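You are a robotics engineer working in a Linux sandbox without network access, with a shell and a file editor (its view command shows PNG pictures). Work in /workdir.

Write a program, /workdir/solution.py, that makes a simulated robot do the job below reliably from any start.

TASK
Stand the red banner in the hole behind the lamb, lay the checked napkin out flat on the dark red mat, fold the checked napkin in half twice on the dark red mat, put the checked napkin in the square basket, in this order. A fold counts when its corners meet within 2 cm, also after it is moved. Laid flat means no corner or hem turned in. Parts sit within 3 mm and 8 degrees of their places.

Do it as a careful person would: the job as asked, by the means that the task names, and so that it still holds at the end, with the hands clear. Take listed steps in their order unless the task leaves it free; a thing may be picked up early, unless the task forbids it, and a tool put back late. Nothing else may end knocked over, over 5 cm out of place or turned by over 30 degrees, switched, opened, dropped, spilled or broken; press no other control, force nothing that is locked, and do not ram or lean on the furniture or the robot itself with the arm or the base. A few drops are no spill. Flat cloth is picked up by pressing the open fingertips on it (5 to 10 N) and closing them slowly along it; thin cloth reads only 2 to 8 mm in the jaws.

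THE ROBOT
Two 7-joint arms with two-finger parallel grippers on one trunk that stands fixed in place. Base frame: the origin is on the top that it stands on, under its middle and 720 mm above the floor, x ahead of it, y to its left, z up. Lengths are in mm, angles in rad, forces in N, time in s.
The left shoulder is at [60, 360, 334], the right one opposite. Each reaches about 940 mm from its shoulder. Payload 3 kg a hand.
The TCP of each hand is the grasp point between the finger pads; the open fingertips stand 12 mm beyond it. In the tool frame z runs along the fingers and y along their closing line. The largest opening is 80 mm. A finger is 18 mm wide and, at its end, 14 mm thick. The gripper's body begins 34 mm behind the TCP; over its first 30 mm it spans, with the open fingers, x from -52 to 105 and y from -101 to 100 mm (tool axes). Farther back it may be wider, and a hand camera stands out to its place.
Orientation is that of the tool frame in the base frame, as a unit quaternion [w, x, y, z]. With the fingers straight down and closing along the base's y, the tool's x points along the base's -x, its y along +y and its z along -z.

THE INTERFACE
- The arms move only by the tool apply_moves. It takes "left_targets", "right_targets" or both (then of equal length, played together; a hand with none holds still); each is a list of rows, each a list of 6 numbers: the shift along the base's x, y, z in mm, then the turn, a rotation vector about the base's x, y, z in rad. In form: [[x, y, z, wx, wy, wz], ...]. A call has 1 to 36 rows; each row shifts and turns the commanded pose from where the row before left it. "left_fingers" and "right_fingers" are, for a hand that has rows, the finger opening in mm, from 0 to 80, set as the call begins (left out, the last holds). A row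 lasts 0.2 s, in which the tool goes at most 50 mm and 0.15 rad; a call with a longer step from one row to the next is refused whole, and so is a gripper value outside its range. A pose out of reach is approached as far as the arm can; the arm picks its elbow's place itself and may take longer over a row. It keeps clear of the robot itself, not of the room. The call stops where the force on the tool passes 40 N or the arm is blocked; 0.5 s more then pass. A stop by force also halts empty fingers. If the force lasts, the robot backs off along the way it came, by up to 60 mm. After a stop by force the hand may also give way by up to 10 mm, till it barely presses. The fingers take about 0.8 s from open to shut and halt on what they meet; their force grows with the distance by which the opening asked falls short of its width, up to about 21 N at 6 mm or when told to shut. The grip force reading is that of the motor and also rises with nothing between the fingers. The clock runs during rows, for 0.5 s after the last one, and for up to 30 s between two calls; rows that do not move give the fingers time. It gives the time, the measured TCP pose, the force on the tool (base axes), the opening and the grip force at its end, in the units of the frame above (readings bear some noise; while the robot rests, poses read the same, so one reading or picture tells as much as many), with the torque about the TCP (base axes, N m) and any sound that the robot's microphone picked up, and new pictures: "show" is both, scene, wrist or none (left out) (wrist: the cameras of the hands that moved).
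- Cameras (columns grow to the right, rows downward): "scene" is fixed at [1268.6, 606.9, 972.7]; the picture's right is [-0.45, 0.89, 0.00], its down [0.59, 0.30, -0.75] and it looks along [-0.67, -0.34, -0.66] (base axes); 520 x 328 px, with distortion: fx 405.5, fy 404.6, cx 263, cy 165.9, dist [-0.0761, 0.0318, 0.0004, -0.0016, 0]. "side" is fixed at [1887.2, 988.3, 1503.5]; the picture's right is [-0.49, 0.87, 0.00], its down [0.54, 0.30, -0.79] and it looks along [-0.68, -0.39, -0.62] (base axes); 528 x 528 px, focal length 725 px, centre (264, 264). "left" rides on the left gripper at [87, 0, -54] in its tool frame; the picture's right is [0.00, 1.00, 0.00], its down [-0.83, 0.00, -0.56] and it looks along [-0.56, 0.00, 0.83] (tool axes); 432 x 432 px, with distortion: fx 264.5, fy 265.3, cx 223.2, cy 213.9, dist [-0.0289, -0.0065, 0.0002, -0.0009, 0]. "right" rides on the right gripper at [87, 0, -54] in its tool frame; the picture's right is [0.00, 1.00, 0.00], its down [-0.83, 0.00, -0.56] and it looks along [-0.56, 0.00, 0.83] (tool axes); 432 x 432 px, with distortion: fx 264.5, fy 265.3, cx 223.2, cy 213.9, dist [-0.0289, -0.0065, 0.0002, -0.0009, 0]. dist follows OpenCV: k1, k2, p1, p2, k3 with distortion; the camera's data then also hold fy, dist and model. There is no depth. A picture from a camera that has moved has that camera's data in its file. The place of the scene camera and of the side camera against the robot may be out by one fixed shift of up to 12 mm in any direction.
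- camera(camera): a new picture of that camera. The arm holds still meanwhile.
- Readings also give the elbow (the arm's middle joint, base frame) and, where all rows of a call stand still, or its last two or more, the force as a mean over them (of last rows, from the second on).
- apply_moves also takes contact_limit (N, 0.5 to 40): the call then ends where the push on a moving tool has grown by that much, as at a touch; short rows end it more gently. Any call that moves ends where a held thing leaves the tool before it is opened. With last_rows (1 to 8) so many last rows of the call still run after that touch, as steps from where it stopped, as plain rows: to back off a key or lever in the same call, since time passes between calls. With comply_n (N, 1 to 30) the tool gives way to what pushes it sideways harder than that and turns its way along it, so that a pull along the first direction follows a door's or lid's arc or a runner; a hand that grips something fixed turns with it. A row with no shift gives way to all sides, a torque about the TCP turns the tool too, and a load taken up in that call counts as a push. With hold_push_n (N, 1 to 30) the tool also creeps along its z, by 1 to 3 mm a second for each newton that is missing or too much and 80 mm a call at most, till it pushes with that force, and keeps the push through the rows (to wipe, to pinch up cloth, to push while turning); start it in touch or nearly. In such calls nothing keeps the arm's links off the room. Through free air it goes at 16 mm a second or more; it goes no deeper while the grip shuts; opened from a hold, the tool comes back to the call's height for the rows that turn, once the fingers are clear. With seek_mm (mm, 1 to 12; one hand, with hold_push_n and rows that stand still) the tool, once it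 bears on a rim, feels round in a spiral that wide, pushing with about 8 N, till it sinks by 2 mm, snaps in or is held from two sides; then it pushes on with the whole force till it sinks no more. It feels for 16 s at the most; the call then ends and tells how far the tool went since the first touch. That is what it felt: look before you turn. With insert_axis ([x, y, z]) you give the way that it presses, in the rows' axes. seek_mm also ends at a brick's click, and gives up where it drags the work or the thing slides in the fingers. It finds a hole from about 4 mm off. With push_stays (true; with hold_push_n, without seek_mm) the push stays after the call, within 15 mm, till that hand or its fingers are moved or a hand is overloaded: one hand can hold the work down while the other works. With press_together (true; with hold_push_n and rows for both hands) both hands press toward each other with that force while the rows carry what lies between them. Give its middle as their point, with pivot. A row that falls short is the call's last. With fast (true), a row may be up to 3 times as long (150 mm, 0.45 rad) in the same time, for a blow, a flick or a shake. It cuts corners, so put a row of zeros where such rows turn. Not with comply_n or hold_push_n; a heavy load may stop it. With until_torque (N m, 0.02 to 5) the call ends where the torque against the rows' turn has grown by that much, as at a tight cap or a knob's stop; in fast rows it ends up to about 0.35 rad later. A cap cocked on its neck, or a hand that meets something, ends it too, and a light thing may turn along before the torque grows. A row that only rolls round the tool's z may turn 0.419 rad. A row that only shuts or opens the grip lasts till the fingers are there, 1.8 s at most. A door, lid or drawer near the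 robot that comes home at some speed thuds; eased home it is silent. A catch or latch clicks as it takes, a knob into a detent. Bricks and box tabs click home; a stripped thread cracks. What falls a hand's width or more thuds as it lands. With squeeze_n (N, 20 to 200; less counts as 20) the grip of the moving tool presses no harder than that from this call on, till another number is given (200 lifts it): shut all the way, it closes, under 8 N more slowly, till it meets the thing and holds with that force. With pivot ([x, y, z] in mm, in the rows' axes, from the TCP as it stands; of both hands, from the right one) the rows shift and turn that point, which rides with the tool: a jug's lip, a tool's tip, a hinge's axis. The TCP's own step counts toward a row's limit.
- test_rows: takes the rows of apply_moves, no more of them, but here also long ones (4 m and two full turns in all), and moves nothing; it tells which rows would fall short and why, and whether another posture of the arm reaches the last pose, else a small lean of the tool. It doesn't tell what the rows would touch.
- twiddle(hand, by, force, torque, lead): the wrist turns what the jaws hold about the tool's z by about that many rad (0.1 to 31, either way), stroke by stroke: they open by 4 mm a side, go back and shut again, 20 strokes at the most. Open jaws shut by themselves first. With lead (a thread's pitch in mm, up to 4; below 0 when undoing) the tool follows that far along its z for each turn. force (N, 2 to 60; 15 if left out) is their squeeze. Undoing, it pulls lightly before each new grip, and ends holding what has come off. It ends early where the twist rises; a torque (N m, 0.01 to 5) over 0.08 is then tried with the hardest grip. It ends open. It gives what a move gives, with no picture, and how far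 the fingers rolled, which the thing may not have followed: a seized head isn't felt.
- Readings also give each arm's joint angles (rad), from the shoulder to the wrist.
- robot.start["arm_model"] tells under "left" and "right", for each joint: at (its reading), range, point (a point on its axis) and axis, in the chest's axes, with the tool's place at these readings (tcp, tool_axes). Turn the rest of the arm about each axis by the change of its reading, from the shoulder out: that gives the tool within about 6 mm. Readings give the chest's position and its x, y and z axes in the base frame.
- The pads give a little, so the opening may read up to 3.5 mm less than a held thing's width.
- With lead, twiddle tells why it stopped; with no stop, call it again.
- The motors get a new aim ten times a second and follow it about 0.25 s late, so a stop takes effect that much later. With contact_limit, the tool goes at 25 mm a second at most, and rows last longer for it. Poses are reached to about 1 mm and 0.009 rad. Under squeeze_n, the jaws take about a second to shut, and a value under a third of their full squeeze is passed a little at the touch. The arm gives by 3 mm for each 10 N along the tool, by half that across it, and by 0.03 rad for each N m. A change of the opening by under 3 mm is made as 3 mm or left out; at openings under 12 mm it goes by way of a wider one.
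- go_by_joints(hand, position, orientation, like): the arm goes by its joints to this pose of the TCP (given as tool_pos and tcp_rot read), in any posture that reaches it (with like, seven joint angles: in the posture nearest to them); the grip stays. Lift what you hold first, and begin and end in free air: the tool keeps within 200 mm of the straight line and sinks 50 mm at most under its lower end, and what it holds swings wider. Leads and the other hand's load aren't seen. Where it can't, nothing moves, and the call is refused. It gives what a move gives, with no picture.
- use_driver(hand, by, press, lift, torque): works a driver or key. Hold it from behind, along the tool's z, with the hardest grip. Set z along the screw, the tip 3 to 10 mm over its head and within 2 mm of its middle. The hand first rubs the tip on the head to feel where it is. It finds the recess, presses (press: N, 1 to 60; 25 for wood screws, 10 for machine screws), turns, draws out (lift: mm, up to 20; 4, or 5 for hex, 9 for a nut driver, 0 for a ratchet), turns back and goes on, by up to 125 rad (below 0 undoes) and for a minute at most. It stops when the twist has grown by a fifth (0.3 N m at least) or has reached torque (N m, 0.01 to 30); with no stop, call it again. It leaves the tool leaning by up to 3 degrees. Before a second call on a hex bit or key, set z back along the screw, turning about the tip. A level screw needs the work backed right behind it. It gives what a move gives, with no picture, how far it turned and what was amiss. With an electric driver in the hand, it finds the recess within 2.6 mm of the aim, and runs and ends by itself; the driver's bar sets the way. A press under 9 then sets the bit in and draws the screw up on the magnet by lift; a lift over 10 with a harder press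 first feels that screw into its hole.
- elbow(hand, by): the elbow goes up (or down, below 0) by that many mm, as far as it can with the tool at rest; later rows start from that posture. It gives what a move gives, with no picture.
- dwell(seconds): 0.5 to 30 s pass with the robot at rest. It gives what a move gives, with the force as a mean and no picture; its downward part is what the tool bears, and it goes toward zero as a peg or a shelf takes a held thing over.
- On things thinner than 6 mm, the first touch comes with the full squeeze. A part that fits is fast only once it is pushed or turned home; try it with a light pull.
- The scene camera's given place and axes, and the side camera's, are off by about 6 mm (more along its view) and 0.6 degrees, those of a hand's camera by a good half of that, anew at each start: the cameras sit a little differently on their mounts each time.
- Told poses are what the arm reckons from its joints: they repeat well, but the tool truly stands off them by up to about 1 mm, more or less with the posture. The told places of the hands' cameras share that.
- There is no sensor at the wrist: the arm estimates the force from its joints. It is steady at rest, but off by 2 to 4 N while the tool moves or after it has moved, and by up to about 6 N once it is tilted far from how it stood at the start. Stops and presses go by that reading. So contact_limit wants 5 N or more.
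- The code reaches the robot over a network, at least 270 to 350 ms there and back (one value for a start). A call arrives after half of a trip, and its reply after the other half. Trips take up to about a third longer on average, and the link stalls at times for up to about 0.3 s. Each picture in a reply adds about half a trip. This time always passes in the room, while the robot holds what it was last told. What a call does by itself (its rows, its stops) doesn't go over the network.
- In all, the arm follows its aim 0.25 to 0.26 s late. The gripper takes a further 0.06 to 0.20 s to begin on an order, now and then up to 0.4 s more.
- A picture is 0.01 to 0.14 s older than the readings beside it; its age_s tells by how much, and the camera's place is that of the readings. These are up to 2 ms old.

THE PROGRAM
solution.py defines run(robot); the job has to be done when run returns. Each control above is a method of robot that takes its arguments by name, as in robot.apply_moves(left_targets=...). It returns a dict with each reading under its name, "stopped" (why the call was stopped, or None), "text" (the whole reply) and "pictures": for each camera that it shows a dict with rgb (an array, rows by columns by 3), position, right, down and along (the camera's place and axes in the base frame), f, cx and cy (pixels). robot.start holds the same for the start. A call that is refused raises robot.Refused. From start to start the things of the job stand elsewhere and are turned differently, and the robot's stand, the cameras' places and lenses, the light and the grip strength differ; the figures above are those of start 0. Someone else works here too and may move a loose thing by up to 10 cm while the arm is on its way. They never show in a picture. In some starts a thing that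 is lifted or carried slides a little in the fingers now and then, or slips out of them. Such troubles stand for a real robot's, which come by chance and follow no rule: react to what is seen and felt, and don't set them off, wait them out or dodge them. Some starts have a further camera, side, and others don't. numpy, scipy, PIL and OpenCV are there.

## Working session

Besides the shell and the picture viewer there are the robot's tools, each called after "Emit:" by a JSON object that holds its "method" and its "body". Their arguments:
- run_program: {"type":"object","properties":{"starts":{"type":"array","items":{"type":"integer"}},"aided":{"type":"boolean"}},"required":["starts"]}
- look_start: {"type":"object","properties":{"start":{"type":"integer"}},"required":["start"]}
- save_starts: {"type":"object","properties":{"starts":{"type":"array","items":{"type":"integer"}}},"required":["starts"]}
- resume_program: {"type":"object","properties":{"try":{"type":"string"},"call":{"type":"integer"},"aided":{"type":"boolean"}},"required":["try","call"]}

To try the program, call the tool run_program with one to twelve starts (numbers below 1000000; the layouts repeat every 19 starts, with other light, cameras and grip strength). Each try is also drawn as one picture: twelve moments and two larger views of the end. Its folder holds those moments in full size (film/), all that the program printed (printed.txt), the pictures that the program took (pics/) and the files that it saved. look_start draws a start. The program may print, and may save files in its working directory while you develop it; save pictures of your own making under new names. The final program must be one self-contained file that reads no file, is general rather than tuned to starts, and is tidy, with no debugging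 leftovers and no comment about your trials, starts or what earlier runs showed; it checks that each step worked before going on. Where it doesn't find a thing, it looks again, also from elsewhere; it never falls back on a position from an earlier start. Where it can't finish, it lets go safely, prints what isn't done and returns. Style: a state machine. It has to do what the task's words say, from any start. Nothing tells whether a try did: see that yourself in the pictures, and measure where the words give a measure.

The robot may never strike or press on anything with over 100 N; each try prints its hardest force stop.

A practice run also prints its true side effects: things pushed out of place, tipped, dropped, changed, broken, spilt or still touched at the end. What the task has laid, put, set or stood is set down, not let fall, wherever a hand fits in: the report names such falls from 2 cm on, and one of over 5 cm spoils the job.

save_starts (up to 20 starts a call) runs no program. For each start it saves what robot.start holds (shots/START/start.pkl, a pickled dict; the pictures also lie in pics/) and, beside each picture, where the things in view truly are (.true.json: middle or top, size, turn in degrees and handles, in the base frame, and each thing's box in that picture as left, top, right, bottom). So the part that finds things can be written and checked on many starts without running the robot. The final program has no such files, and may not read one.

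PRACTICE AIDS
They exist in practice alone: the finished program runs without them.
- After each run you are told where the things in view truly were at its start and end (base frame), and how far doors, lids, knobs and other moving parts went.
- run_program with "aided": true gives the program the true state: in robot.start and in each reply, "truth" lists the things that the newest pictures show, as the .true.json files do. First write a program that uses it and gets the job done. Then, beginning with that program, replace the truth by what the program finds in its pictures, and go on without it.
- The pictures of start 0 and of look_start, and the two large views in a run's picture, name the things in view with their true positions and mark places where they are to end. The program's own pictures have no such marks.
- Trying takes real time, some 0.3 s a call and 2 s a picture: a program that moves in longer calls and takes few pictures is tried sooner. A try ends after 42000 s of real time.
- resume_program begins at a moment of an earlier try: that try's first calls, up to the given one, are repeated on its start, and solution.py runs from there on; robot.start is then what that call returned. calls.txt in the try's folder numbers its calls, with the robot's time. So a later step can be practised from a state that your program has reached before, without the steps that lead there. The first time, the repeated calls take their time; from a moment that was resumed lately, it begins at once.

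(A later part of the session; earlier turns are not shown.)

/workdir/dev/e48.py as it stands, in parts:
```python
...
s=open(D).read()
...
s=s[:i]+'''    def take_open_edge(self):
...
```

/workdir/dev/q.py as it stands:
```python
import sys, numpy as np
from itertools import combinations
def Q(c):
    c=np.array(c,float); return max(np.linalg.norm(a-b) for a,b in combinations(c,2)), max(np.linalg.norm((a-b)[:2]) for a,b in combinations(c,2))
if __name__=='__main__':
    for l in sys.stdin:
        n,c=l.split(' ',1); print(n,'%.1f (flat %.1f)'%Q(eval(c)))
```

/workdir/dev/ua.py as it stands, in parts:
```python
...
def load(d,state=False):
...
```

Emit:
{"method": "run_program", "body": {"starts": [595,596,597,598,599,600,601,602,603,604,605,606]}}

```text
start 595: the program ran to its end; ended at 506 s after 154 calls; force stops 0; side effects: none; picture: runs/293_start595/film.png
truly, at the start (base frame, mm): plaster lamb middle [268.0, 437.0, 40.0], turned 177.0 degrees; easter banner middle [476.0, 413.0, 73.0], turned -57.0 degrees; checked napkin middle [599.0, 522.0, 11.0], its own corners [[504.0, 640.0, 1.0], [507.0, 424.0, 1.0], [690.0, 392.0, 1.0], [683.0, 627.0, 1.0]], 48% lying open; dark red mat top [394.0, 46.0, 4.0], turned -91.0 degrees; square basket top [361.0, 613.0, 5.0], turned -90.0 degrees; square basket middle [361.0, 613.0, 15.0], turned -90.0 degrees; banner block middle [462.0, 436.0, 12.0], turned -57.0 degrees; dark red mat middle [394.0, 46.0, 2.0], turned -91.0 degrees
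truly, at the end (base frame, mm): plaster lamb middle [268.0, 437.0, 40.0], turned 177.0 degrees; easter banner middle [340.0, 440.0, 71.0], turned 14.0 degrees; checked napkin middle [354.0, 611.0, 12.0], its own corners [[285.0, 545.0, 10.0], [290.0, 545.0, 14.0], [292.0, 546.0, 10.0], [288.0, 544.0, 8.0]], 24% lying open; dark red mat top [394.0, 46.0, 4.0], turned -91.0 degrees; square basket top [361.0, 613.0, 5.0], turned -90.0 degrees; small t-shirt middle [369.0, -384.0, 52.0], its own corners (two of the hem, then the upper outer ends) [[479.0, -360.0, 55.0], [476.0, -435.0, 49.0], [397.0, -451.0, 51.0], [400.0, -322.0, 52.0]], the middle of its top edge [480.0, -382.0, 49.0], 29% lying open; folded t-shirt middle [376.0, -382.0, 31.0], turned -89.0 degrees; folded t-shirt middle [387.0, -389.0, 10.0], turned -91.0 degrees; banner block middle [461.0, 436.0, 12.0], turned -57.0 degrees; dark red mat middle [394.0, 46.0, 2.0], turned -91.0 degrees
The job is done.

start 596: the program ran to its end; ended at 495 s after 152 calls; force stops 0; side effects: none; picture: runs/293_start596/film.png
truly, at the start (base frame, mm): plaster lamb middle [273.0, 198.0, 40.0], turned 173.0 degrees; easter banner middle [403.0, 216.0, 73.0], turned -95.0 degrees; checked napkin middle [599.0, 322.0, 11.0], its own corners [[504.0, 440.0, 1.0], [507.0, 224.0, 1.0], [690.0, 192.0, 1.0], [683.0, 427.0, 1.0]], 48% lying open; dark red mat top [402.0, -154.0, 4.0], turned -90.0 degrees; square basket top [361.0, 413.0, 5.0], turned -90.0 degrees; square basket middle [361.0, 413.0, 15.0], turned -90.0 degrees; dark red mat middle [402.0, -154.0, 2.0], turned -90.0 degrees; banner block middle [405.0, 243.0, 12.0], turned -95.0 degrees; white egg middle [546.0,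 742.0, 71.0], turned 0.0 degrees
truly, at the end (base frame, mm): plaster lamb middle [273.0, 198.0, 40.0], turned 173.0 degrees; easter banner middle [339.0, 176.0, 71.0], turned -39.0 degrees; checked napkin middle [356.0, 409.0, 11.0], its own corners [[278.0, 349.0, 14.0], [288.0, 344.0, 14.0], [287.0, 342.0, 11.0], [287.0, 345.0, 12.0]], 26% lying open; dark red mat top [402.0, -154.0, 4.0], turned -90.0 degrees; square basket top [362.0, 412.0, 5.0], turned -90.0 degrees; small t-shirt middle [369.0, -584.0, 52.0], its own corners (two of the hem, then the upper outer ends) [[479.0, -559.0, 55.0], [476.0, -634.0, 49.0], [397.0, -651.0, 51.0], [400.0, -521.0, 52.0]], the middle of its top edge [480.0, -582.0, 51.0], 29% lying open; folded t-shirt middle [376.0, -582.0, 31.0], turned -89.0 degrees; banner block middle [404.0, 243.0, 12.0], turned -95.0 degrees; folded t-shirt middle [387.0, -589.0, 10.0], turned -91.0 degrees; square basket middle [362.0, 412.0, 15.0], turned -90.0 degrees
The job is done.

start 597: the program ran to its end; ended at 638 s after 205 calls; force stops 1, the hardest at 40 N; side effects: none; picture: runs/293_start597/film.png
truly, at the start (base frame, mm): plaster lamb middle [288.0, 199.0, 40.0], turned 172.0 degrees; easter banner middle [464.0, 207.0, 73.0], turned -57.0 degrees; checked napkin middle [599.0, 322.0, 11.0], its own corners [[504.0, 440.0, 1.0], [507.0, 224.0, 1.0], [690.0, 192.0, 1.0], [683.0, 427.0, 1.0]], 48% lying open; dark red mat top [413.0, -155.0, 4.0], turned -89.0 degrees; square basket top [361.0, 413.0, 5.0], turned -90.0 degrees; square basket middle [361.0, 413.0, 15.0], turned -90.0 degrees; banner block middle [449.0, 230.0, 12.0], turned -57.0 degrees; dark red mat middle [413.0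, -155.0, 2.0], turned -89.0 degrees; white egg middle [546.0, 742.0, 71.0], turned 0.0 degrees
truly, at the end (base frame, mm): plaster lamb middle [288.0, 199.0, 40.0], turned 173.0 degrees; easter banner middle [356.0, 181.0, 71.0], turned -29.0 degrees; checked napkin middle [348.0, 423.0, 13.0], its own corners [[280.0, 355.0, 8.0], [286.0, 352.0, 27.0], [286.0, 348.0, 7.0], [285.0, 351.0, 8.0]], 25% lying open; dark red mat top [413.0, -155.0, 4.0], turned -89.0 degrees; square basket top [359.0, 412.0, 5.0], turned -90.0 degrees; small t-shirt middle [369.0, -584.0, 52.0], its own corners (two of the hem, then the upper outer ends) [[479.0, -559.0, 55.0], [476.0, -634.0, 49.0], [397.0, -651.0, 51.0], [400.0, -521.0, 52.0]], the middle of its top edge [480.0, -582.0, 51.0], 29% lying open; folded t-shirt middle [376.0, -582.0, 31.0], turned -89.0 degrees; banner block middle [449.0, 230.0, 12.0], turned -57.0 degrees; folded t-shirt middle [387.0, -589.0, 10.0], turned -91.0 degrees; square basket middle [359.0, 412.0, 15.0], turned -90.0 degrees
The job is done.

start 598: the program ran to its end; ended at 488 s after 156 calls; force stops 0; side effects: none; picture: runs/293_start598/film.png
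truly, at the start (base frame, mm): plaster lamb middle [278.0, 445.0, 40.0], turned 171.0 degrees; easter banner middle [438.0, 410.0, 73.0], turned -93.0 degrees; checked napkin middle [599.0, 522.0, 11.0], its own corners [[504.0, 640.0, 1.0], [507.0, 424.0, 1.0], [690.0, 392.0, 1.0], [683.0, 627.0, 1.0]], 48% lying open; dark red mat top [394.0, 48.0, 4.0], turned -92.0 degrees; square basket top [361.0, 613.0, 5.0], turned -90.0 degrees; banner block middle [439.0, 437.0, 12.0], turned -93.0 degrees; square basket middle [361.0, 613.0, 15.0], turned -90.0 degrees; dark red mat middle [394.0, 48.0, 2.0], turned -92.0 degrees
truly, at the end (base frame, mm): plaster lamb middle [278.0, 445.0, 40.0], turned 171.0 degrees; easter banner middle [348.0, 447.0, 71.0], turned 19.0 degrees; checked napkin middle [362.0, 601.0, 15.0], its own corners [[297.0, 533.0, 6.0], [297.0, 541.0, 11.0], [297.0, 541.0, 9.0], [294.0, 542.0, 10.0]], 23% lying open; dark red mat top [394.0, 48.0, 4.0], turned -92.0 degrees; square basket top [363.0, 610.0, 5.0], turned -90.0 degrees; small t-shirt middle [369.0, -384.0, 52.0], its own corners (two of the hem, then the upper outer ends) [[479.0, -360.0, 55.0], [476.0, -435.0, 49.0], [397.0, -451.0, 51.0], [400.0, -322.0, 52.0]], the middle of its top edge [480.0, -382.0, 50.0], 28% lying open; folded t-shirt middle [376.0, -382.0, 31.0], turned -89.0 degrees; folded t-shirt middle [387.0, -389.0, 10.0], turned -91.0 degrees; banner block middle [439.0, 436.0, 12.0], turned -93.0 degrees; dark red mat middle [394.0, 48.0, 2.0], turned -92.0 degrees
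The job is done.

start 599: the program ran to its end; ended at 485 s after 152 calls; force stops 0; side effects: none; picture: runs/293_start599/film.png
truly, at the start (base frame, mm): plaster lamb middle [241.0, 214.0, 40.0], turned 162.0 degrees; easter banner middle [447.0, 212.0, 73.0], turned -98.0 degrees; checked napkin middle [599.0, 322.0, 11.0], its own corners [[504.0, 440.0, 1.0], [507.0, 224.0, 1.0], [690.0, 192.0, 1.0], [683.0, 427.0, 1.0]], 48% lying open; dark red mat top [405.0, -152.0, 4.0], turned -91.0 degrees; square basket top [361.0, 413.0, 5.0], turned -90.0 degrees; square basket middle [361.0, 413.0, 15.0], turned -90.0 degrees; white egg middle [546.0, 742.0, 71.0], turned 0.0 degrees; banner block middle [451.0, 239.0, 12.0], turned -98.0 degrees; dye bowl middle [290.0, 750.0, 80.0], turned 0.0 degrees; white egg middle [494.0, 794.0, 71.0], turned 0.0 degrees; dark red mat middle [405.0, -152.0, 2.0], turned -91.0 degrees; boiled egg tray middle [520.0, 820.0, 50.0], turned 90.0 degrees
truly, at the end (base frame, mm): plaster lamb middle [241.0, 215.0, 40.0], turned 162.0 degrees; easter banner middle [307.0, 186.0, 71.0], turned -35.0 degrees; checked napkin middle [345.0, 410.0, 16.0], its own corners [[274.0, 351.0, 7.0], [286.0, 343.0, 9.0], [283.0, 344.0, 8.0], [277.0, 344.0, 6.0]], 24% lying open; dark red mat top [405.0, -152.0, 4.0], turned -91.0 degrees; square basket top [358.0, 414.0, 5.0], turned -90.0 degrees; small t-shirt middle [369.0, -584.0, 52.0], its own corners (two of the hem, then the upper outer ends) [[479.0, -559.0, 55.0], [476.0, -634.0, 49.0], [397.0, -651.0, 51.0], [400.0, -521.0, 52.0]], the middle of its top edge [480.0, -582.0, 51.0], 29% lying open; banner block middle [451.0, 238.0, 12.0], turned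 -98.0 degrees; folded t-shirt middle [376.0, -582.0, 31.0], turned -89.0 degrees; square basket middle [358.0, 414.0, 15.0], turned -90.0 degrees
The job is done.

start 600: the program ran to its end; ended at 514 s after 164 calls; force stops 0; side effects: none; picture: runs/293_start600/film.png
truly, at the start (base frame, mm): plaster lamb middle [214.0, 226.0, 40.0], turned 154.0 degrees; easter banner middle [355.0, 222.0, 73.0], turned -94.0 degrees; checked napkin middle [599.0, 322.0, 11.0], its own corners [[504.0, 440.0, 1.0], [507.0, 224.0, 1.0], [690.0, 192.0, 1.0], [683.0, 427.0, 1.0]], 48% lying open; dark red mat top [414.0, -150.0, 4.0], turned -90.0 degrees; square basket top [361.0, 413.0, 5.0], turned -90.0 degrees; square basket middle [361.0, 413.0, 15.0], turned -90.0 degrees; dark red mat middle [414.0, -150.0, 2.0], turned -90.0 degrees; white egg middle [546.0, 742.0, 71.0], turned 0.0 degrees; banner block middle [357.0, 249.0, 12.0], turned -94.0 degrees; dye bowl middle [290.0, 750.0, 80.0], turned 0.0 degrees; white egg middle [494.0, 794.0, 71.0], turned 0.0 degrees
truly, at the end (base frame, mm): plaster lamb middle [214.0, 226.0, 40.0], turned 154.0 degrees; easter banner middle [276.0, 189.0, 71.0], turned -41.0 degrees; checked napkin middle [351.0, 411.0, 15.0], its own corners [[284.0, 353.0, 23.0], [289.0, 343.0, 15.0], [292.0, 345.0, 7.0], [283.0, 348.0, 20.0]], 25% lying open; dark red mat top [414.0, -150.0, 4.0], turned -90.0 degrees; square basket top [362.0, 413.0, 5.0], turned -90.0 degrees; small t-shirt middle [369.0, -584.0, 52.0], its own corners (two of the hem, then the upper outer ends) [[479.0, -559.0, 55.0], [476.0, -634.0, 49.0], [397.0, -651.0, 51.0], [400.0, -521.0, 52.0]], the middle of its top edge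 [480.0, -582.0, 51.0], 29% lying open; folded t-shirt middle [376.0, -582.0, 31.0], turned -89.0 degrees; folded t-shirt middle [387.0, -589.0, 10.0], turned -91.0 degrees; banner block middle [357.0, 250.0, 12.0], turned -94.0 degrees; square basket middle [362.0, 413.0, 15.0], turned -90.0 degrees
The job is done.

start 601: the program ran to its end; ended at 486 s after 154 calls; force stops 0; side effects: none; picture: runs/293_start601/film.png
truly, at the start (base frame, mm): plaster lamb middle [257.0, 237.0, 40.0], turned 166.0 degrees; easter banner middle [459.0, 201.0, 73.0], turned -88.0 degrees; checked napkin middle [599.0, 322.0, 11.0], its own corners [[504.0, 440.0, 1.0], [507.0, 224.0, 1.0], [690.0, 192.0, 1.0], [683.0, 427.0, 1.0]], 48% lying open; dark red mat top [417.0, -155.0, 4.0], turned -90.0 degrees; square basket top [361.0, 413.0, 5.0], turned -90.0 degrees; square basket middle [361.0, 413.0, 15.0], turned -90.0 degrees; dye bowl middle [290.0, 750.0, 80.0], turned 0.0 degrees; white egg middle [546.0, 742.0, 71.0], turned 0.0 degrees; banner block middle [457.0, 228.0, 12.0], turned -87.0 degrees; white egg middle [494.0, 794.0, 71.0], turned 0.0 degrees; dark red mat middle [417.0, -155.0, 2.0], turned -90.0 degrees; boiled egg tray middle [520.0, 820.0, 50.0], turned 90.0 degrees; white egg middle [546.0, 846.0, 71.0], turned 0.0 degrees
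truly, at the end (base frame, mm): plaster lamb middle [257.0, 237.0, 40.0], turned 166.0 degrees; easter banner middle [323.0, 212.0, 71.0], turned -33.0 degrees; checked napkin middle [351.0, 414.0, 15.0], its own corners [[282.0, 350.0, 18.0], [291.0, 348.0, 18.0], [288.0, 345.0, 14.0], [293.0, 349.0, 11.0]], 24% lying open; dark red mat top [417.0, -155.0, 4.0], turned -90.0 degrees; square basket top [360.0, 411.0, 5.0], turned -90.0 degrees; small t-shirt middle [369.0, -584.0, 52.0], its own corners (two of the hem, then the upper outer ends) [[479.0, -559.0, 55.0], [476.0, -634.0, 49.0], [397.0, -651.0, 51.0], [400.0, -521.0, 52.0]], the middle of its top edge [480.0, -582.0, 51.0], 29% lying open; folded t-shirt middle [376.0, -582.0, 31.0], turned -89.0 degrees; banner block middle [458.0, 228.0, 12.0], turned -88.0 degrees; folded t-shirt middle [387.0, -589.0, 10.0], turned -91.0 degrees; square basket middle [360.0, 411.0, 15.0], turned -90.0 degrees
The job is done.

start 602: the program ran to its end; ended at 497 s after 163 calls; force stops 0; side effects: none; picture: runs/293_start602/film.png
truly, at the start (base frame, mm): plaster lamb middle [285.0, 226.0, 40.0], turned -171.0 degrees; easter banner middle [445.0, 206.0, 73.0], turned -69.0 degrees; checked napkin middle [599.0, 322.0, 11.0], its own corners [[504.0, 440.0, 1.0], [507.0, 224.0, 1.0], [690.0, 192.0, 1.0], [683.0, 427.0, 1.0]], 48% lying open; dark red mat top [447.0, -157.0, 4.0], turned -90.0 degrees; square basket top [361.0, 413.0, 5.0], turned -90.0 degrees; square basket middle [361.0, 413.0, 15.0], turned -90.0 degrees; banner block middle [435.0, 232.0, 12.0], turned -69.0 degrees; dark red mat middle [447.0, -157.0, 2.0], turned -90.0 degrees; dye bowl middle [290.0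, 750.0, 80.0], turned 0.0 degrees; white egg middle [546.0, 742.0, 71.0], turned 0.0 degrees
truly, at the end (base frame, mm): plaster lamb middle [285.0, 227.0, 40.0], turned -171.0 degrees; easter banner middle [355.0, 223.0, 71.0], turned -21.0 degrees; checked napkin middle [349.0, 402.0, 12.0], its own corners [[283.0, 339.0, 6.0], [294.0, 333.0, 6.0], [292.0, 337.0, 6.0], [287.0, 335.0, 6.0]], 24% lying open; dark red mat top [447.0, -157.0, 4.0], turned -90.0 degrees; square basket top [363.0, 412.0, 5.0], turned -90.0 degrees; small t-shirt middle [369.0, -584.0, 52.0], its own corners (two of the hem, then the upper outer ends) [[479.0, -559.0, 55.0], [476.0, -634.0, 49.0], [397.0, -651.0, 51.0], [400.0, -521.0, 52.0]], the middle of its top edge [480.0, -582.0, 51.0], 29% lying open; folded t-shirt middle [376.0, -582.0, 31.0], turned -89.0 degrees; banner block middle [435.0, 231.0, 12.0], turned -69.0 degrees; folded t-shirt middle [387.0, -589.0, 10.0], turned -91.0 degrees; square basket middle [363.0, 412.0, 15.0], turned -90.0 degrees; dark red mat middle [447.0, -157.0, 2.0], turned -90.0 degrees
The job is done.

start 603: the program ran to its end; ended at 489 s after 155 calls; force stops 0; side effects: none; picture: runs/293_start603/film.png
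truly, at the start (base frame, mm): plaster lamb middle [251.0, 217.0, 40.0], turned -159.0 degrees; easter banner middle [406.0, 202.0, 73.0], turned -100.0 degrees; checked napkin middle [599.0, 322.0, 11.0], its own corners [[504.0, 440.0, 1.0], [507.0, 224.0, 1.0], [690.0, 192.0, 1.0], [683.0, 427.0, 1.0]], 48% lying open; dark red mat top [420.0, -154.0, 4.0], turned -91.0 degrees; square basket top [361.0, 413.0, 5.0], turned -90.0 degrees; square basket middle [361.0, 413.0, 15.0], turned -90.0 degrees; banner block middle [411.0, 229.0, 12.0], turned -100.0 degrees; dark red mat middle [420.0, -154.0, 2.0], turned -91.0 degrees; white egg middle [546.0, 742.0, 71.0], turned 0.0 degrees; white egg middle [494.0, 794.0, 71.0], turned 0.0 degrees; dye bowl middle [290.0, 750.0, 80.0], turned 0.0 degrees; boiled egg tray middle [520.0, 820.0, 50.0], turned 90.0 degrees
truly, at the end (base frame, mm): plaster lamb middle [251.0, 217.0, 40.0], turned -159.0 degrees; easter banner middle [315.0, 218.0, 71.0], turned -34.0 degrees; checked napkin middle [349.0, 417.0, 10.0], its own corners [[283.0, 346.0, 7.0], [289.0, 344.0, 16.0], [287.0, 344.0, 11.0], [285.0, 344.0, 7.0]], 26% lying open; dark red mat top [420.0, -154.0, 4.0], turned -91.0 degrees; square basket top [360.0, 413.0, 5.0], turned -90.0 degrees; small t-shirt middle [369.0, -584.0, 52.0], its own corners (two of the hem, then the upper outer ends) [[479.0, -559.0, 55.0], [476.0, -634.0, 49.0], [397.0, -651.0, 51.0], [400.0, -521.0, 52.0]], the middle of its top edge [480.0, -582.0, 51.0], 29% lying open; folded t-shirt middle [376.0, -582.0, 31.0], turned -89.0 degrees; banner block middle [409.0, 229.0, 12.0], turned -100.0 degrees; folded t-shirt middle [387.0, -589.0, 10.0], turned -91.0 degrees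; square basket middle [360.0, 413.0, 15.0], turned -90.0 degrees
The job is done.

start 604: the program ran to its end; ended at 506 s after 156 calls; force stops 0; side effects: none; picture: runs/293_start604/film.png
truly, at the start (base frame, mm): plaster lamb middle [286.0, 211.0, 40.0], turned -159.0 degrees; easter banner middle [460.0, 209.0, 73.0], turned -105.0 degrees; checked napkin middle [599.0, 322.0, 11.0], its own corners [[504.0, 440.0, 1.0], [507.0, 224.0, 1.0], [690.0, 192.0, 1.0], [683.0, 427.0, 1.0]], 48% lying open; dark red mat top [432.0, -155.0, 4.0], turned -90.0 degrees; square basket top [361.0, 413.0, 5.0], turned -90.0 degrees; square basket middle [361.0, 413.0, 15.0], turned -90.0 degrees; white egg middle [546.0, 742.0, 71.0], turned 0.0 degrees; dye bowl middle [290.0, 750.0, 80.0], turned 0.0 degrees; banner block middle [467.0, 235.0, 12.0], turned -105.0 degrees; white egg middle [494.0, 794.0, 71.0], turned 0.0 degrees; dark red mat middle [432.0, -155.0, 2.0], turned -90.0 degrees
truly, at the end (base frame, mm): plaster lamb middle [286.0, 211.0, 40.0], turned -159.0 degrees; easter banner middle [352.0, 216.0, 71.0], turned -23.0 degrees; checked napkin middle [352.0, 412.0, 10.0], its own corners [[282.0, 349.0, 16.0], [286.0, 342.0, 14.0], [288.0, 343.0, 11.0], [286.0, 342.0, 8.0]], 26% lying open; dark red mat top [432.0, -155.0, 4.0], turned -90.0 degrees; square basket top [360.0, 412.0, 5.0], turned -90.0 degrees; small t-shirt middle [369.0, -584.0, 52.0], its own corners (two of the hem, then the upper outer ends) [[479.0, -559.0, 55.0], [476.0, -634.0, 49.0], [397.0, -651.0, 51.0], [400.0, -521.0, 52.0]], the middle of its top edge [480.0, -582.0, 51.0], 29% lying open; banner block middle [467.0, 235.0, 12.0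], turned -105.0 degrees; folded t-shirt middle [376.0, -582.0, 31.0], turned -89.0 degrees; folded t-shirt middle [387.0, -589.0, 10.0], turned -91.0 degrees; square basket middle [360.0, 412.0, 15.0], turned -90.0 degrees
The job is done.

start 605: the program ran to its end; ended at 558 s after 185 calls; force stops 0; side effects: none; picture: runs/293_start605/film.png
truly, at the start (base frame, mm): plaster lamb middle [229.0, 228.0, 40.0], turned -163.0 degrees; easter banner middle [341.0, 224.0, 73.0], turned -95.0 degrees; checked napkin middle [599.0, 322.0, 11.0], its own corners [[504.0, 440.0, 1.0], [507.0, 224.0, 1.0], [690.0, 192.0, 1.0], [683.0, 427.0, 1.0]], 48% lying open; dark red mat top [404.0, -149.0, 4.0], turned -91.0 degrees; square basket top [361.0, 413.0, 5.0], turned -90.0 degrees; square basket middle [361.0, 413.0, 15.0], turned -90.0 degrees; white egg middle [546.0, 742.0, 71.0], turned 0.0 degrees; dark red mat middle [404.0, -149.0, 2.0], turned -91.0 degrees; dye bowl middle [290.0, 750.0, 80.0], turned 0.0 degrees; white egg middle [494.0, 794.0, 71.0], turned 0.0 degrees; banner block middle [343.0, 251.0, 12.0], turned -95.0 degrees; boiled egg tray middle [520.0, 820.0, 50.0], turned 90.0 degrees; white egg middle [546.0, 846.0, 71.0], turned 0.0 degrees; white egg middle [494.0, 898.0, 71.0], turned 0.0 degrees
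truly, at the end (base frame, mm): plaster lamb middle [229.0, 228.0, 40.0], turned -163.0 degrees; easter banner middle [294.0, 226.0, 71.0], turned -35.0 degrees; checked napkin middle [347.0, 406.0, 16.0], its own corners [[286.0, 342.0, 6.0], [289.0, 338.0, 7.0], [287.0, 339.0, 9.0], [294.0, 342.0, 6.0]], 23% lying open; dark red mat top [404.0, -149.0, 4.0], turned -91.0 degrees; square basket top [359.0, 413.0, 5.0], turned -90.0 degrees; small t-shirt middle [369.0, -584.0, 52.0], its own corners (two of the hem, then the upper outer ends) [[479.0, -559.0, 55.0], [476.0, -634.0, 49.0], [397.0, -651.0, 51.0], [400.0, -521.0, 52.0]], the middle of its top edge [480.0, -582.0, 51.0], 29% lying open; folded t-shirt middle [376.0, -582.0, 31.0], turned -89.0 degrees; folded t-shirt middle [387.0, -589.0, 10.0], turned -91.0 degrees; banner block middle [341.0, 252.0, 12.0], turned -94.0 degrees; square basket middle [359.0, 413.0, 15.0], turned -90.0 degrees
bring_basket: stopped in row 22 (left hand): the held thing left the tool
The job is done.

start 606: the program ran to its end; ended at 545 s after 178 calls; force stops 0; side effects: none; picture: runs/293_start606/film.png
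truly, at the start (base frame, mm): plaster lamb middle [267.0, 217.0, 40.0], turned -179.0 degrees; easter banner middle [392.0, 206.0, 73.0], turned -73.0 degrees; checked napkin middle [599.0, 322.0, 11.0], its own corners [[504.0, 440.0, 1.0], [507.0, 224.0, 1.0], [690.0, 192.0, 1.0], [683.0, 427.0, 1.0]], 48% lying open; dark red mat top [424.0, -152.0, 4.0], turned -92.0 degrees; square basket top [361.0, 413.0, 5.0], turned -90.0 degrees; square basket middle [361.0, 413.0, 15.0], turned -90.0 degrees; dark red mat middle [424.0, -152.0, 2.0], turned -92.0 degrees; white egg middle [546.0, 742.0, 71.0], turned 0.0 degrees; banner block middle [383.0, 232.0, 12.0], turned -73.0 degrees; white egg middle [494.0, 794.0, 71.0], turned 0.0 degrees; dye bowl middle [290.0, 750.0, 80.0], turned 0.0 degrees
truly, at the end (base frame, mm): plaster lamb middle [267.0, 217.0, 40.0], turned -179.0 degrees; easter banner middle [335.0, 203.0, 71.0], turned -29.0 degrees; checked napkin middle [350.0, 408.0, 13.0], its own corners [[287.0, 339.0, 12.0], [296.0, 337.0, 13.0], [292.0, 337.0, 14.0], [291.0, 334.0, 6.0]], 25% lying open; dark red mat top [424.0, -152.0, 4.0], turned -92.0 degrees; square basket top [361.0, 414.0, 5.0], turned -90.0 degrees; small t-shirt middle [369.0, -584.0, 52.0], its own corners (two of the hem, then the upper outer ends) [[479.0, -559.0, 55.0], [476.0, -634.0, 49.0], [397.0, -651.0, 51.0], [400.0, -521.0, 52.0]], the middle of its top edge [480.0, -582.0, 51.0], 29% lying open; folded t-shirt middle [376.0, -582.0, 31.0], turned -89.0 degrees; folded t-shirt middle [387.0, -589.0, 10.0], turned -91.0 degrees; banner block middle [384.0, 231.0, 12.0], turned -73.0 degrees; square basket middle [361.0, 414.0, 15.0], turned -90.0 degrees
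The job is done.
```

```bash
cd /workdir; python3 dev/q.py <<'EOF'
595 [[285.0, 545.0, 10.0], [290.0, 545.0, 14.0], [292.0, 546.0, 10.0], [288.0, 544.0, 8.0]]
596 [[278.0, 349.0, 14.0], [288.0, 344.0, 14.0], [287.0, 342.0, 11.0], [287.0, 345.0, 12.0]]
597 [[280.0, 355.0, 8.0], [286.0, 352.0, 27.0], [286.0, 348.0, 7.0], [285.0, 351.0, 8.0]]
598 [[297.0, 533.0, 6.0], [297.0, 541.0, 11.0], [297.0, 541.0, 9.0], [294.0, 542.0, 10.0]]
599 [[274.0, 351.0, 7.0], [286.0, 343.0, 9.0], [283.0, 344.0, 8.0], [277.0, 344.0, 6.0]]
600 [[284.0, 353.0, 23.0], [289.0, 343.0, 15.0], [292.0, 345.0, 7.0], [283.0, 348.0, 20.0]]
601 [[282.0, 350.0, 18.0], [291.0, 348.0, 18.0], [288.0, 345.0, 14.0], [293.0, 349.0, 11.0]]
602 [[283.0, 339.0, 6.0], [294.0, 333.0, 6.0], [292.0, 337.0, 6.0], [287.0, 335.0, 6.0]]
603 [[283.0, 346.0, 7.0], [289.0, 344.0, 16.0], [287.0, 344.0, 11.0], [285.0, 344.0, 7.0]]
604 [[282.0, 349.0, 16.0], [286.0, 342.0, 14.0], [288.0, 343.0, 11.0], [286.0, 342.0, 8.0]]
605 [[286.0, 342.0, 6.0], [289.0, 338.0, 7.0], [287.0, 339.0, 9.0], [294.0, 342.0, 6.0]]
606 [[287.0, 339.0, 12.0], [296.0, 337.0, 13.0], [292.0, 337.0, 14.0], [291.0, 334.0, 6.0]]
EOF
grep -n -i "stop" runs/293_start597/calls.txt | cut -c1-300; ls runs/293_start597; cmp solution.py tmp/final_293.py && echo same; head -c 600 runs/293_start597/calls.txt
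```

```text
595 7.1 (flat 7.1)
596 11.8 (flat 11.4)
597 20.4 (flat 9.2)
598 10.3 (flat 9.5)
599 14.6 (flat 14.4)
600 19.6 (flat 11.3)
601 13.1 (flat 11.0)
602 12.5 (flat 12.5)
603 11.0 (flat 6.3)
604 11.4 (flat 8.5)
605 8.2 (flat 8.0)
606 9.3 (flat 9.2)
calls.txt
film
film.png
pics
printed.txt
solution.py
same
1 3.3 s apply_moves
2 5.8 s apply_moves
3 9.9 s apply_moves
4 12.9 s apply_moves
5 16.5 s apply_moves
6 19.6 s apply_moves
7 22.3 s apply_moves
8 25.9 s apply_moves
9 28.4 s apply_moves
10 30.4 s apply_moves
11 32.0 s apply_moves
12 34.1 s apply_moves
13 36.4 s apply_moves
14 38.3 s apply_moves
15 45.1 s apply_moves
16 46.2 s apply_moves
17 47.6 s apply_moves
18 49.5 s apply_moves
19 51.6 s apply_moves
20 55.3 s apply_moves
21 59.3 s apply_moves
22 62.4 s apply_moves
23 65.2 s apply_moves
24 67.3 s apply_moves
25 70.8 s apply_moves
26 77.6 s apply_moves
27 79.5 s apply_moves
28 86.8 s apply_mo
```

View /workdir/runs/293_start597/film.png

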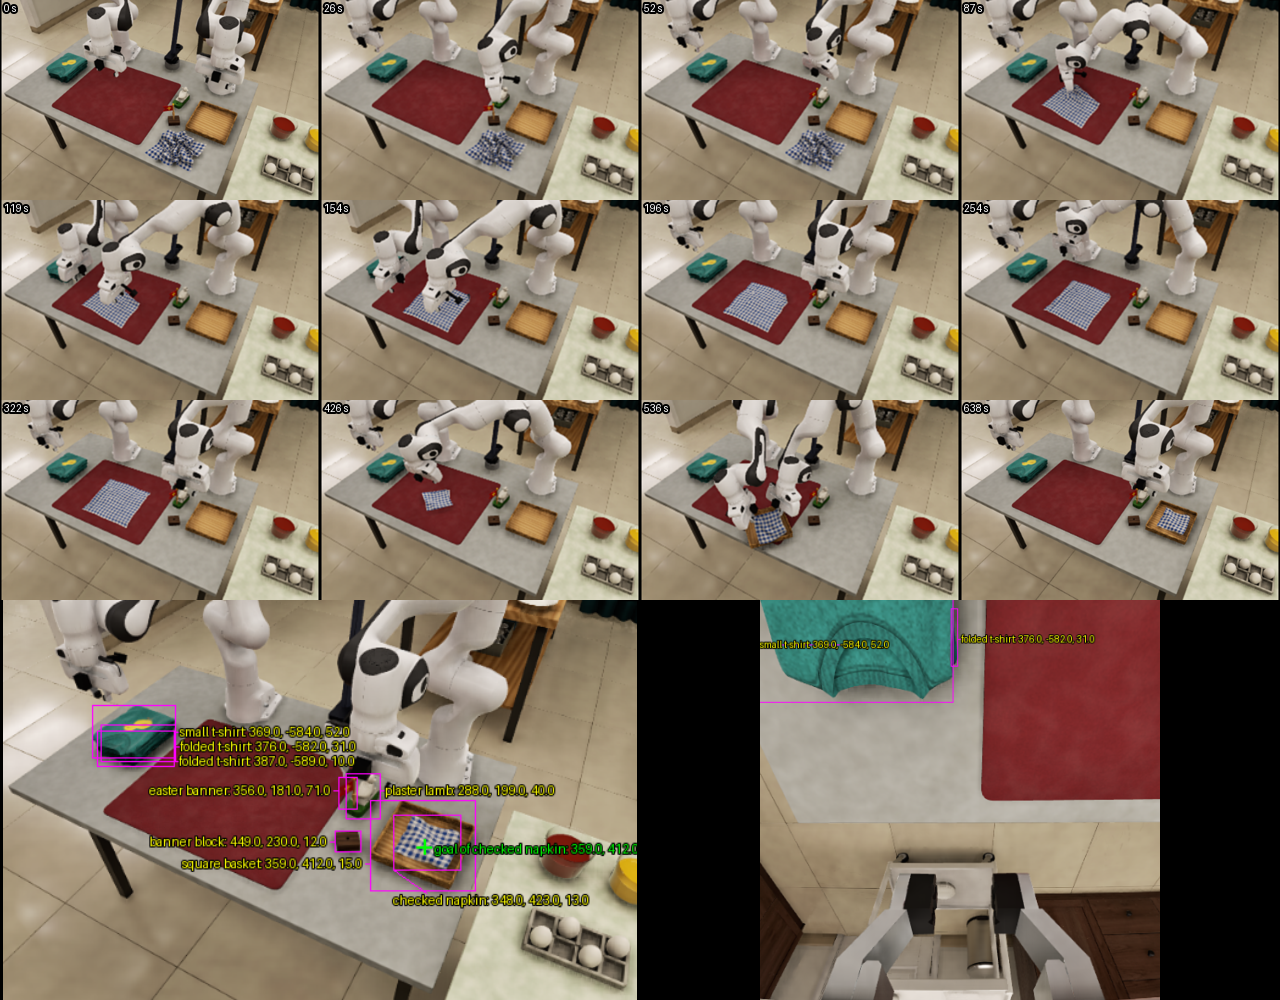

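```bash
cd /workdir; ls runs/293_start600/pics | head -4; cat runs/293_start600/pics/$(ls runs/293_start600/pics | grep json | sed -n 3p) | head -c 700; echo; cat > dev/fin.py <<'EOF'
import sys,glob,json,cv2,numpy as np
run=int(sys.argv[1]); rows=[]
for d in sorted(glob.glob('/workdir/runs/%03d_start*'%run)):
    seq=[]
    for f in sorted(glob.glob(d+'/pics/*left.png')):
        j=json.load(open(f[:-4]+'.json')); o=np.array(j['position']); A=np.array([j['right'],j['down'],j['along']])
        if not 280<o[2]<490 or j['right'][1]<0.9: continue
        im=cv2.imread(f); t=np.arange(-210,210,1.0); y,x=np.meshgrid(-t+o[1],-t+o[0]); P=(np.dstack([x,y,np.full_like(x,5)])-o)@A.T
        K=np.array([[j['f'],0,j['cx']],[0,j.get('fy',j['f']),j['cy']],[0,0,1]])
        uv=cv2.projectPoints(P.reshape(-1,1,3),np.zeros(3),np.zeros(3),K,np.array(j.get('dist',[0.]*5),float))[0].reshape(420,420,2).astype(np.float32)
        p=cv2.remap(im,uv[...,0],uv[...,1],cv2.INTER_LINEAR); q=p.astype(float)
        m=cv2.morphologyEx((q[...,0]>1.25*q[...,2]+5).astype(np.uint8),cv2.MORPH_CLOSE,np.ones((25,25),np.uint8)); seq.append((m.sum()/9e4,p))
    i=max(i for i,s in enumerate(seq) if s[0]>0.8)
    a=seq[i][1][30:390,30:390].copy(); cv2.putText(a,d[-3:],(4,20),0,.7,(0,255,255),2)
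    rows.append(np.hstack([a,seq[i+1][1][30:390,90:330]]))
while len(rows)%3: rows.append(rows[0]*0)
cv2.imwrite('/workdir/tmp/m.png',cv2.resize(np.vstack([np.hstack(rows[i:i+3]) for i in range(0,len(rows),3)]),None,fx=.85,fy=.85,interpolation=cv2.INTER_AREA))
EOF
python3 dev/fin.py 293
```

```text
000_left.json
000_left.png
000_right.json
000_right.png
{"position": [128.3, 836.5, 727.3], "right": [-0.9356, -0.3532, 0.0], "down": [-0.2298, 0.6088, -0.7593], "along": [0.2682, -0.7104, -0.6507], "f": 345.5, "cx": 263.0, "cy": 165.9, "fy": 344.8, "dist": [-0.0761, 0.0318, 0.0004, -0.0016, 0], "model": "radial", "age_s": 0.068}
```

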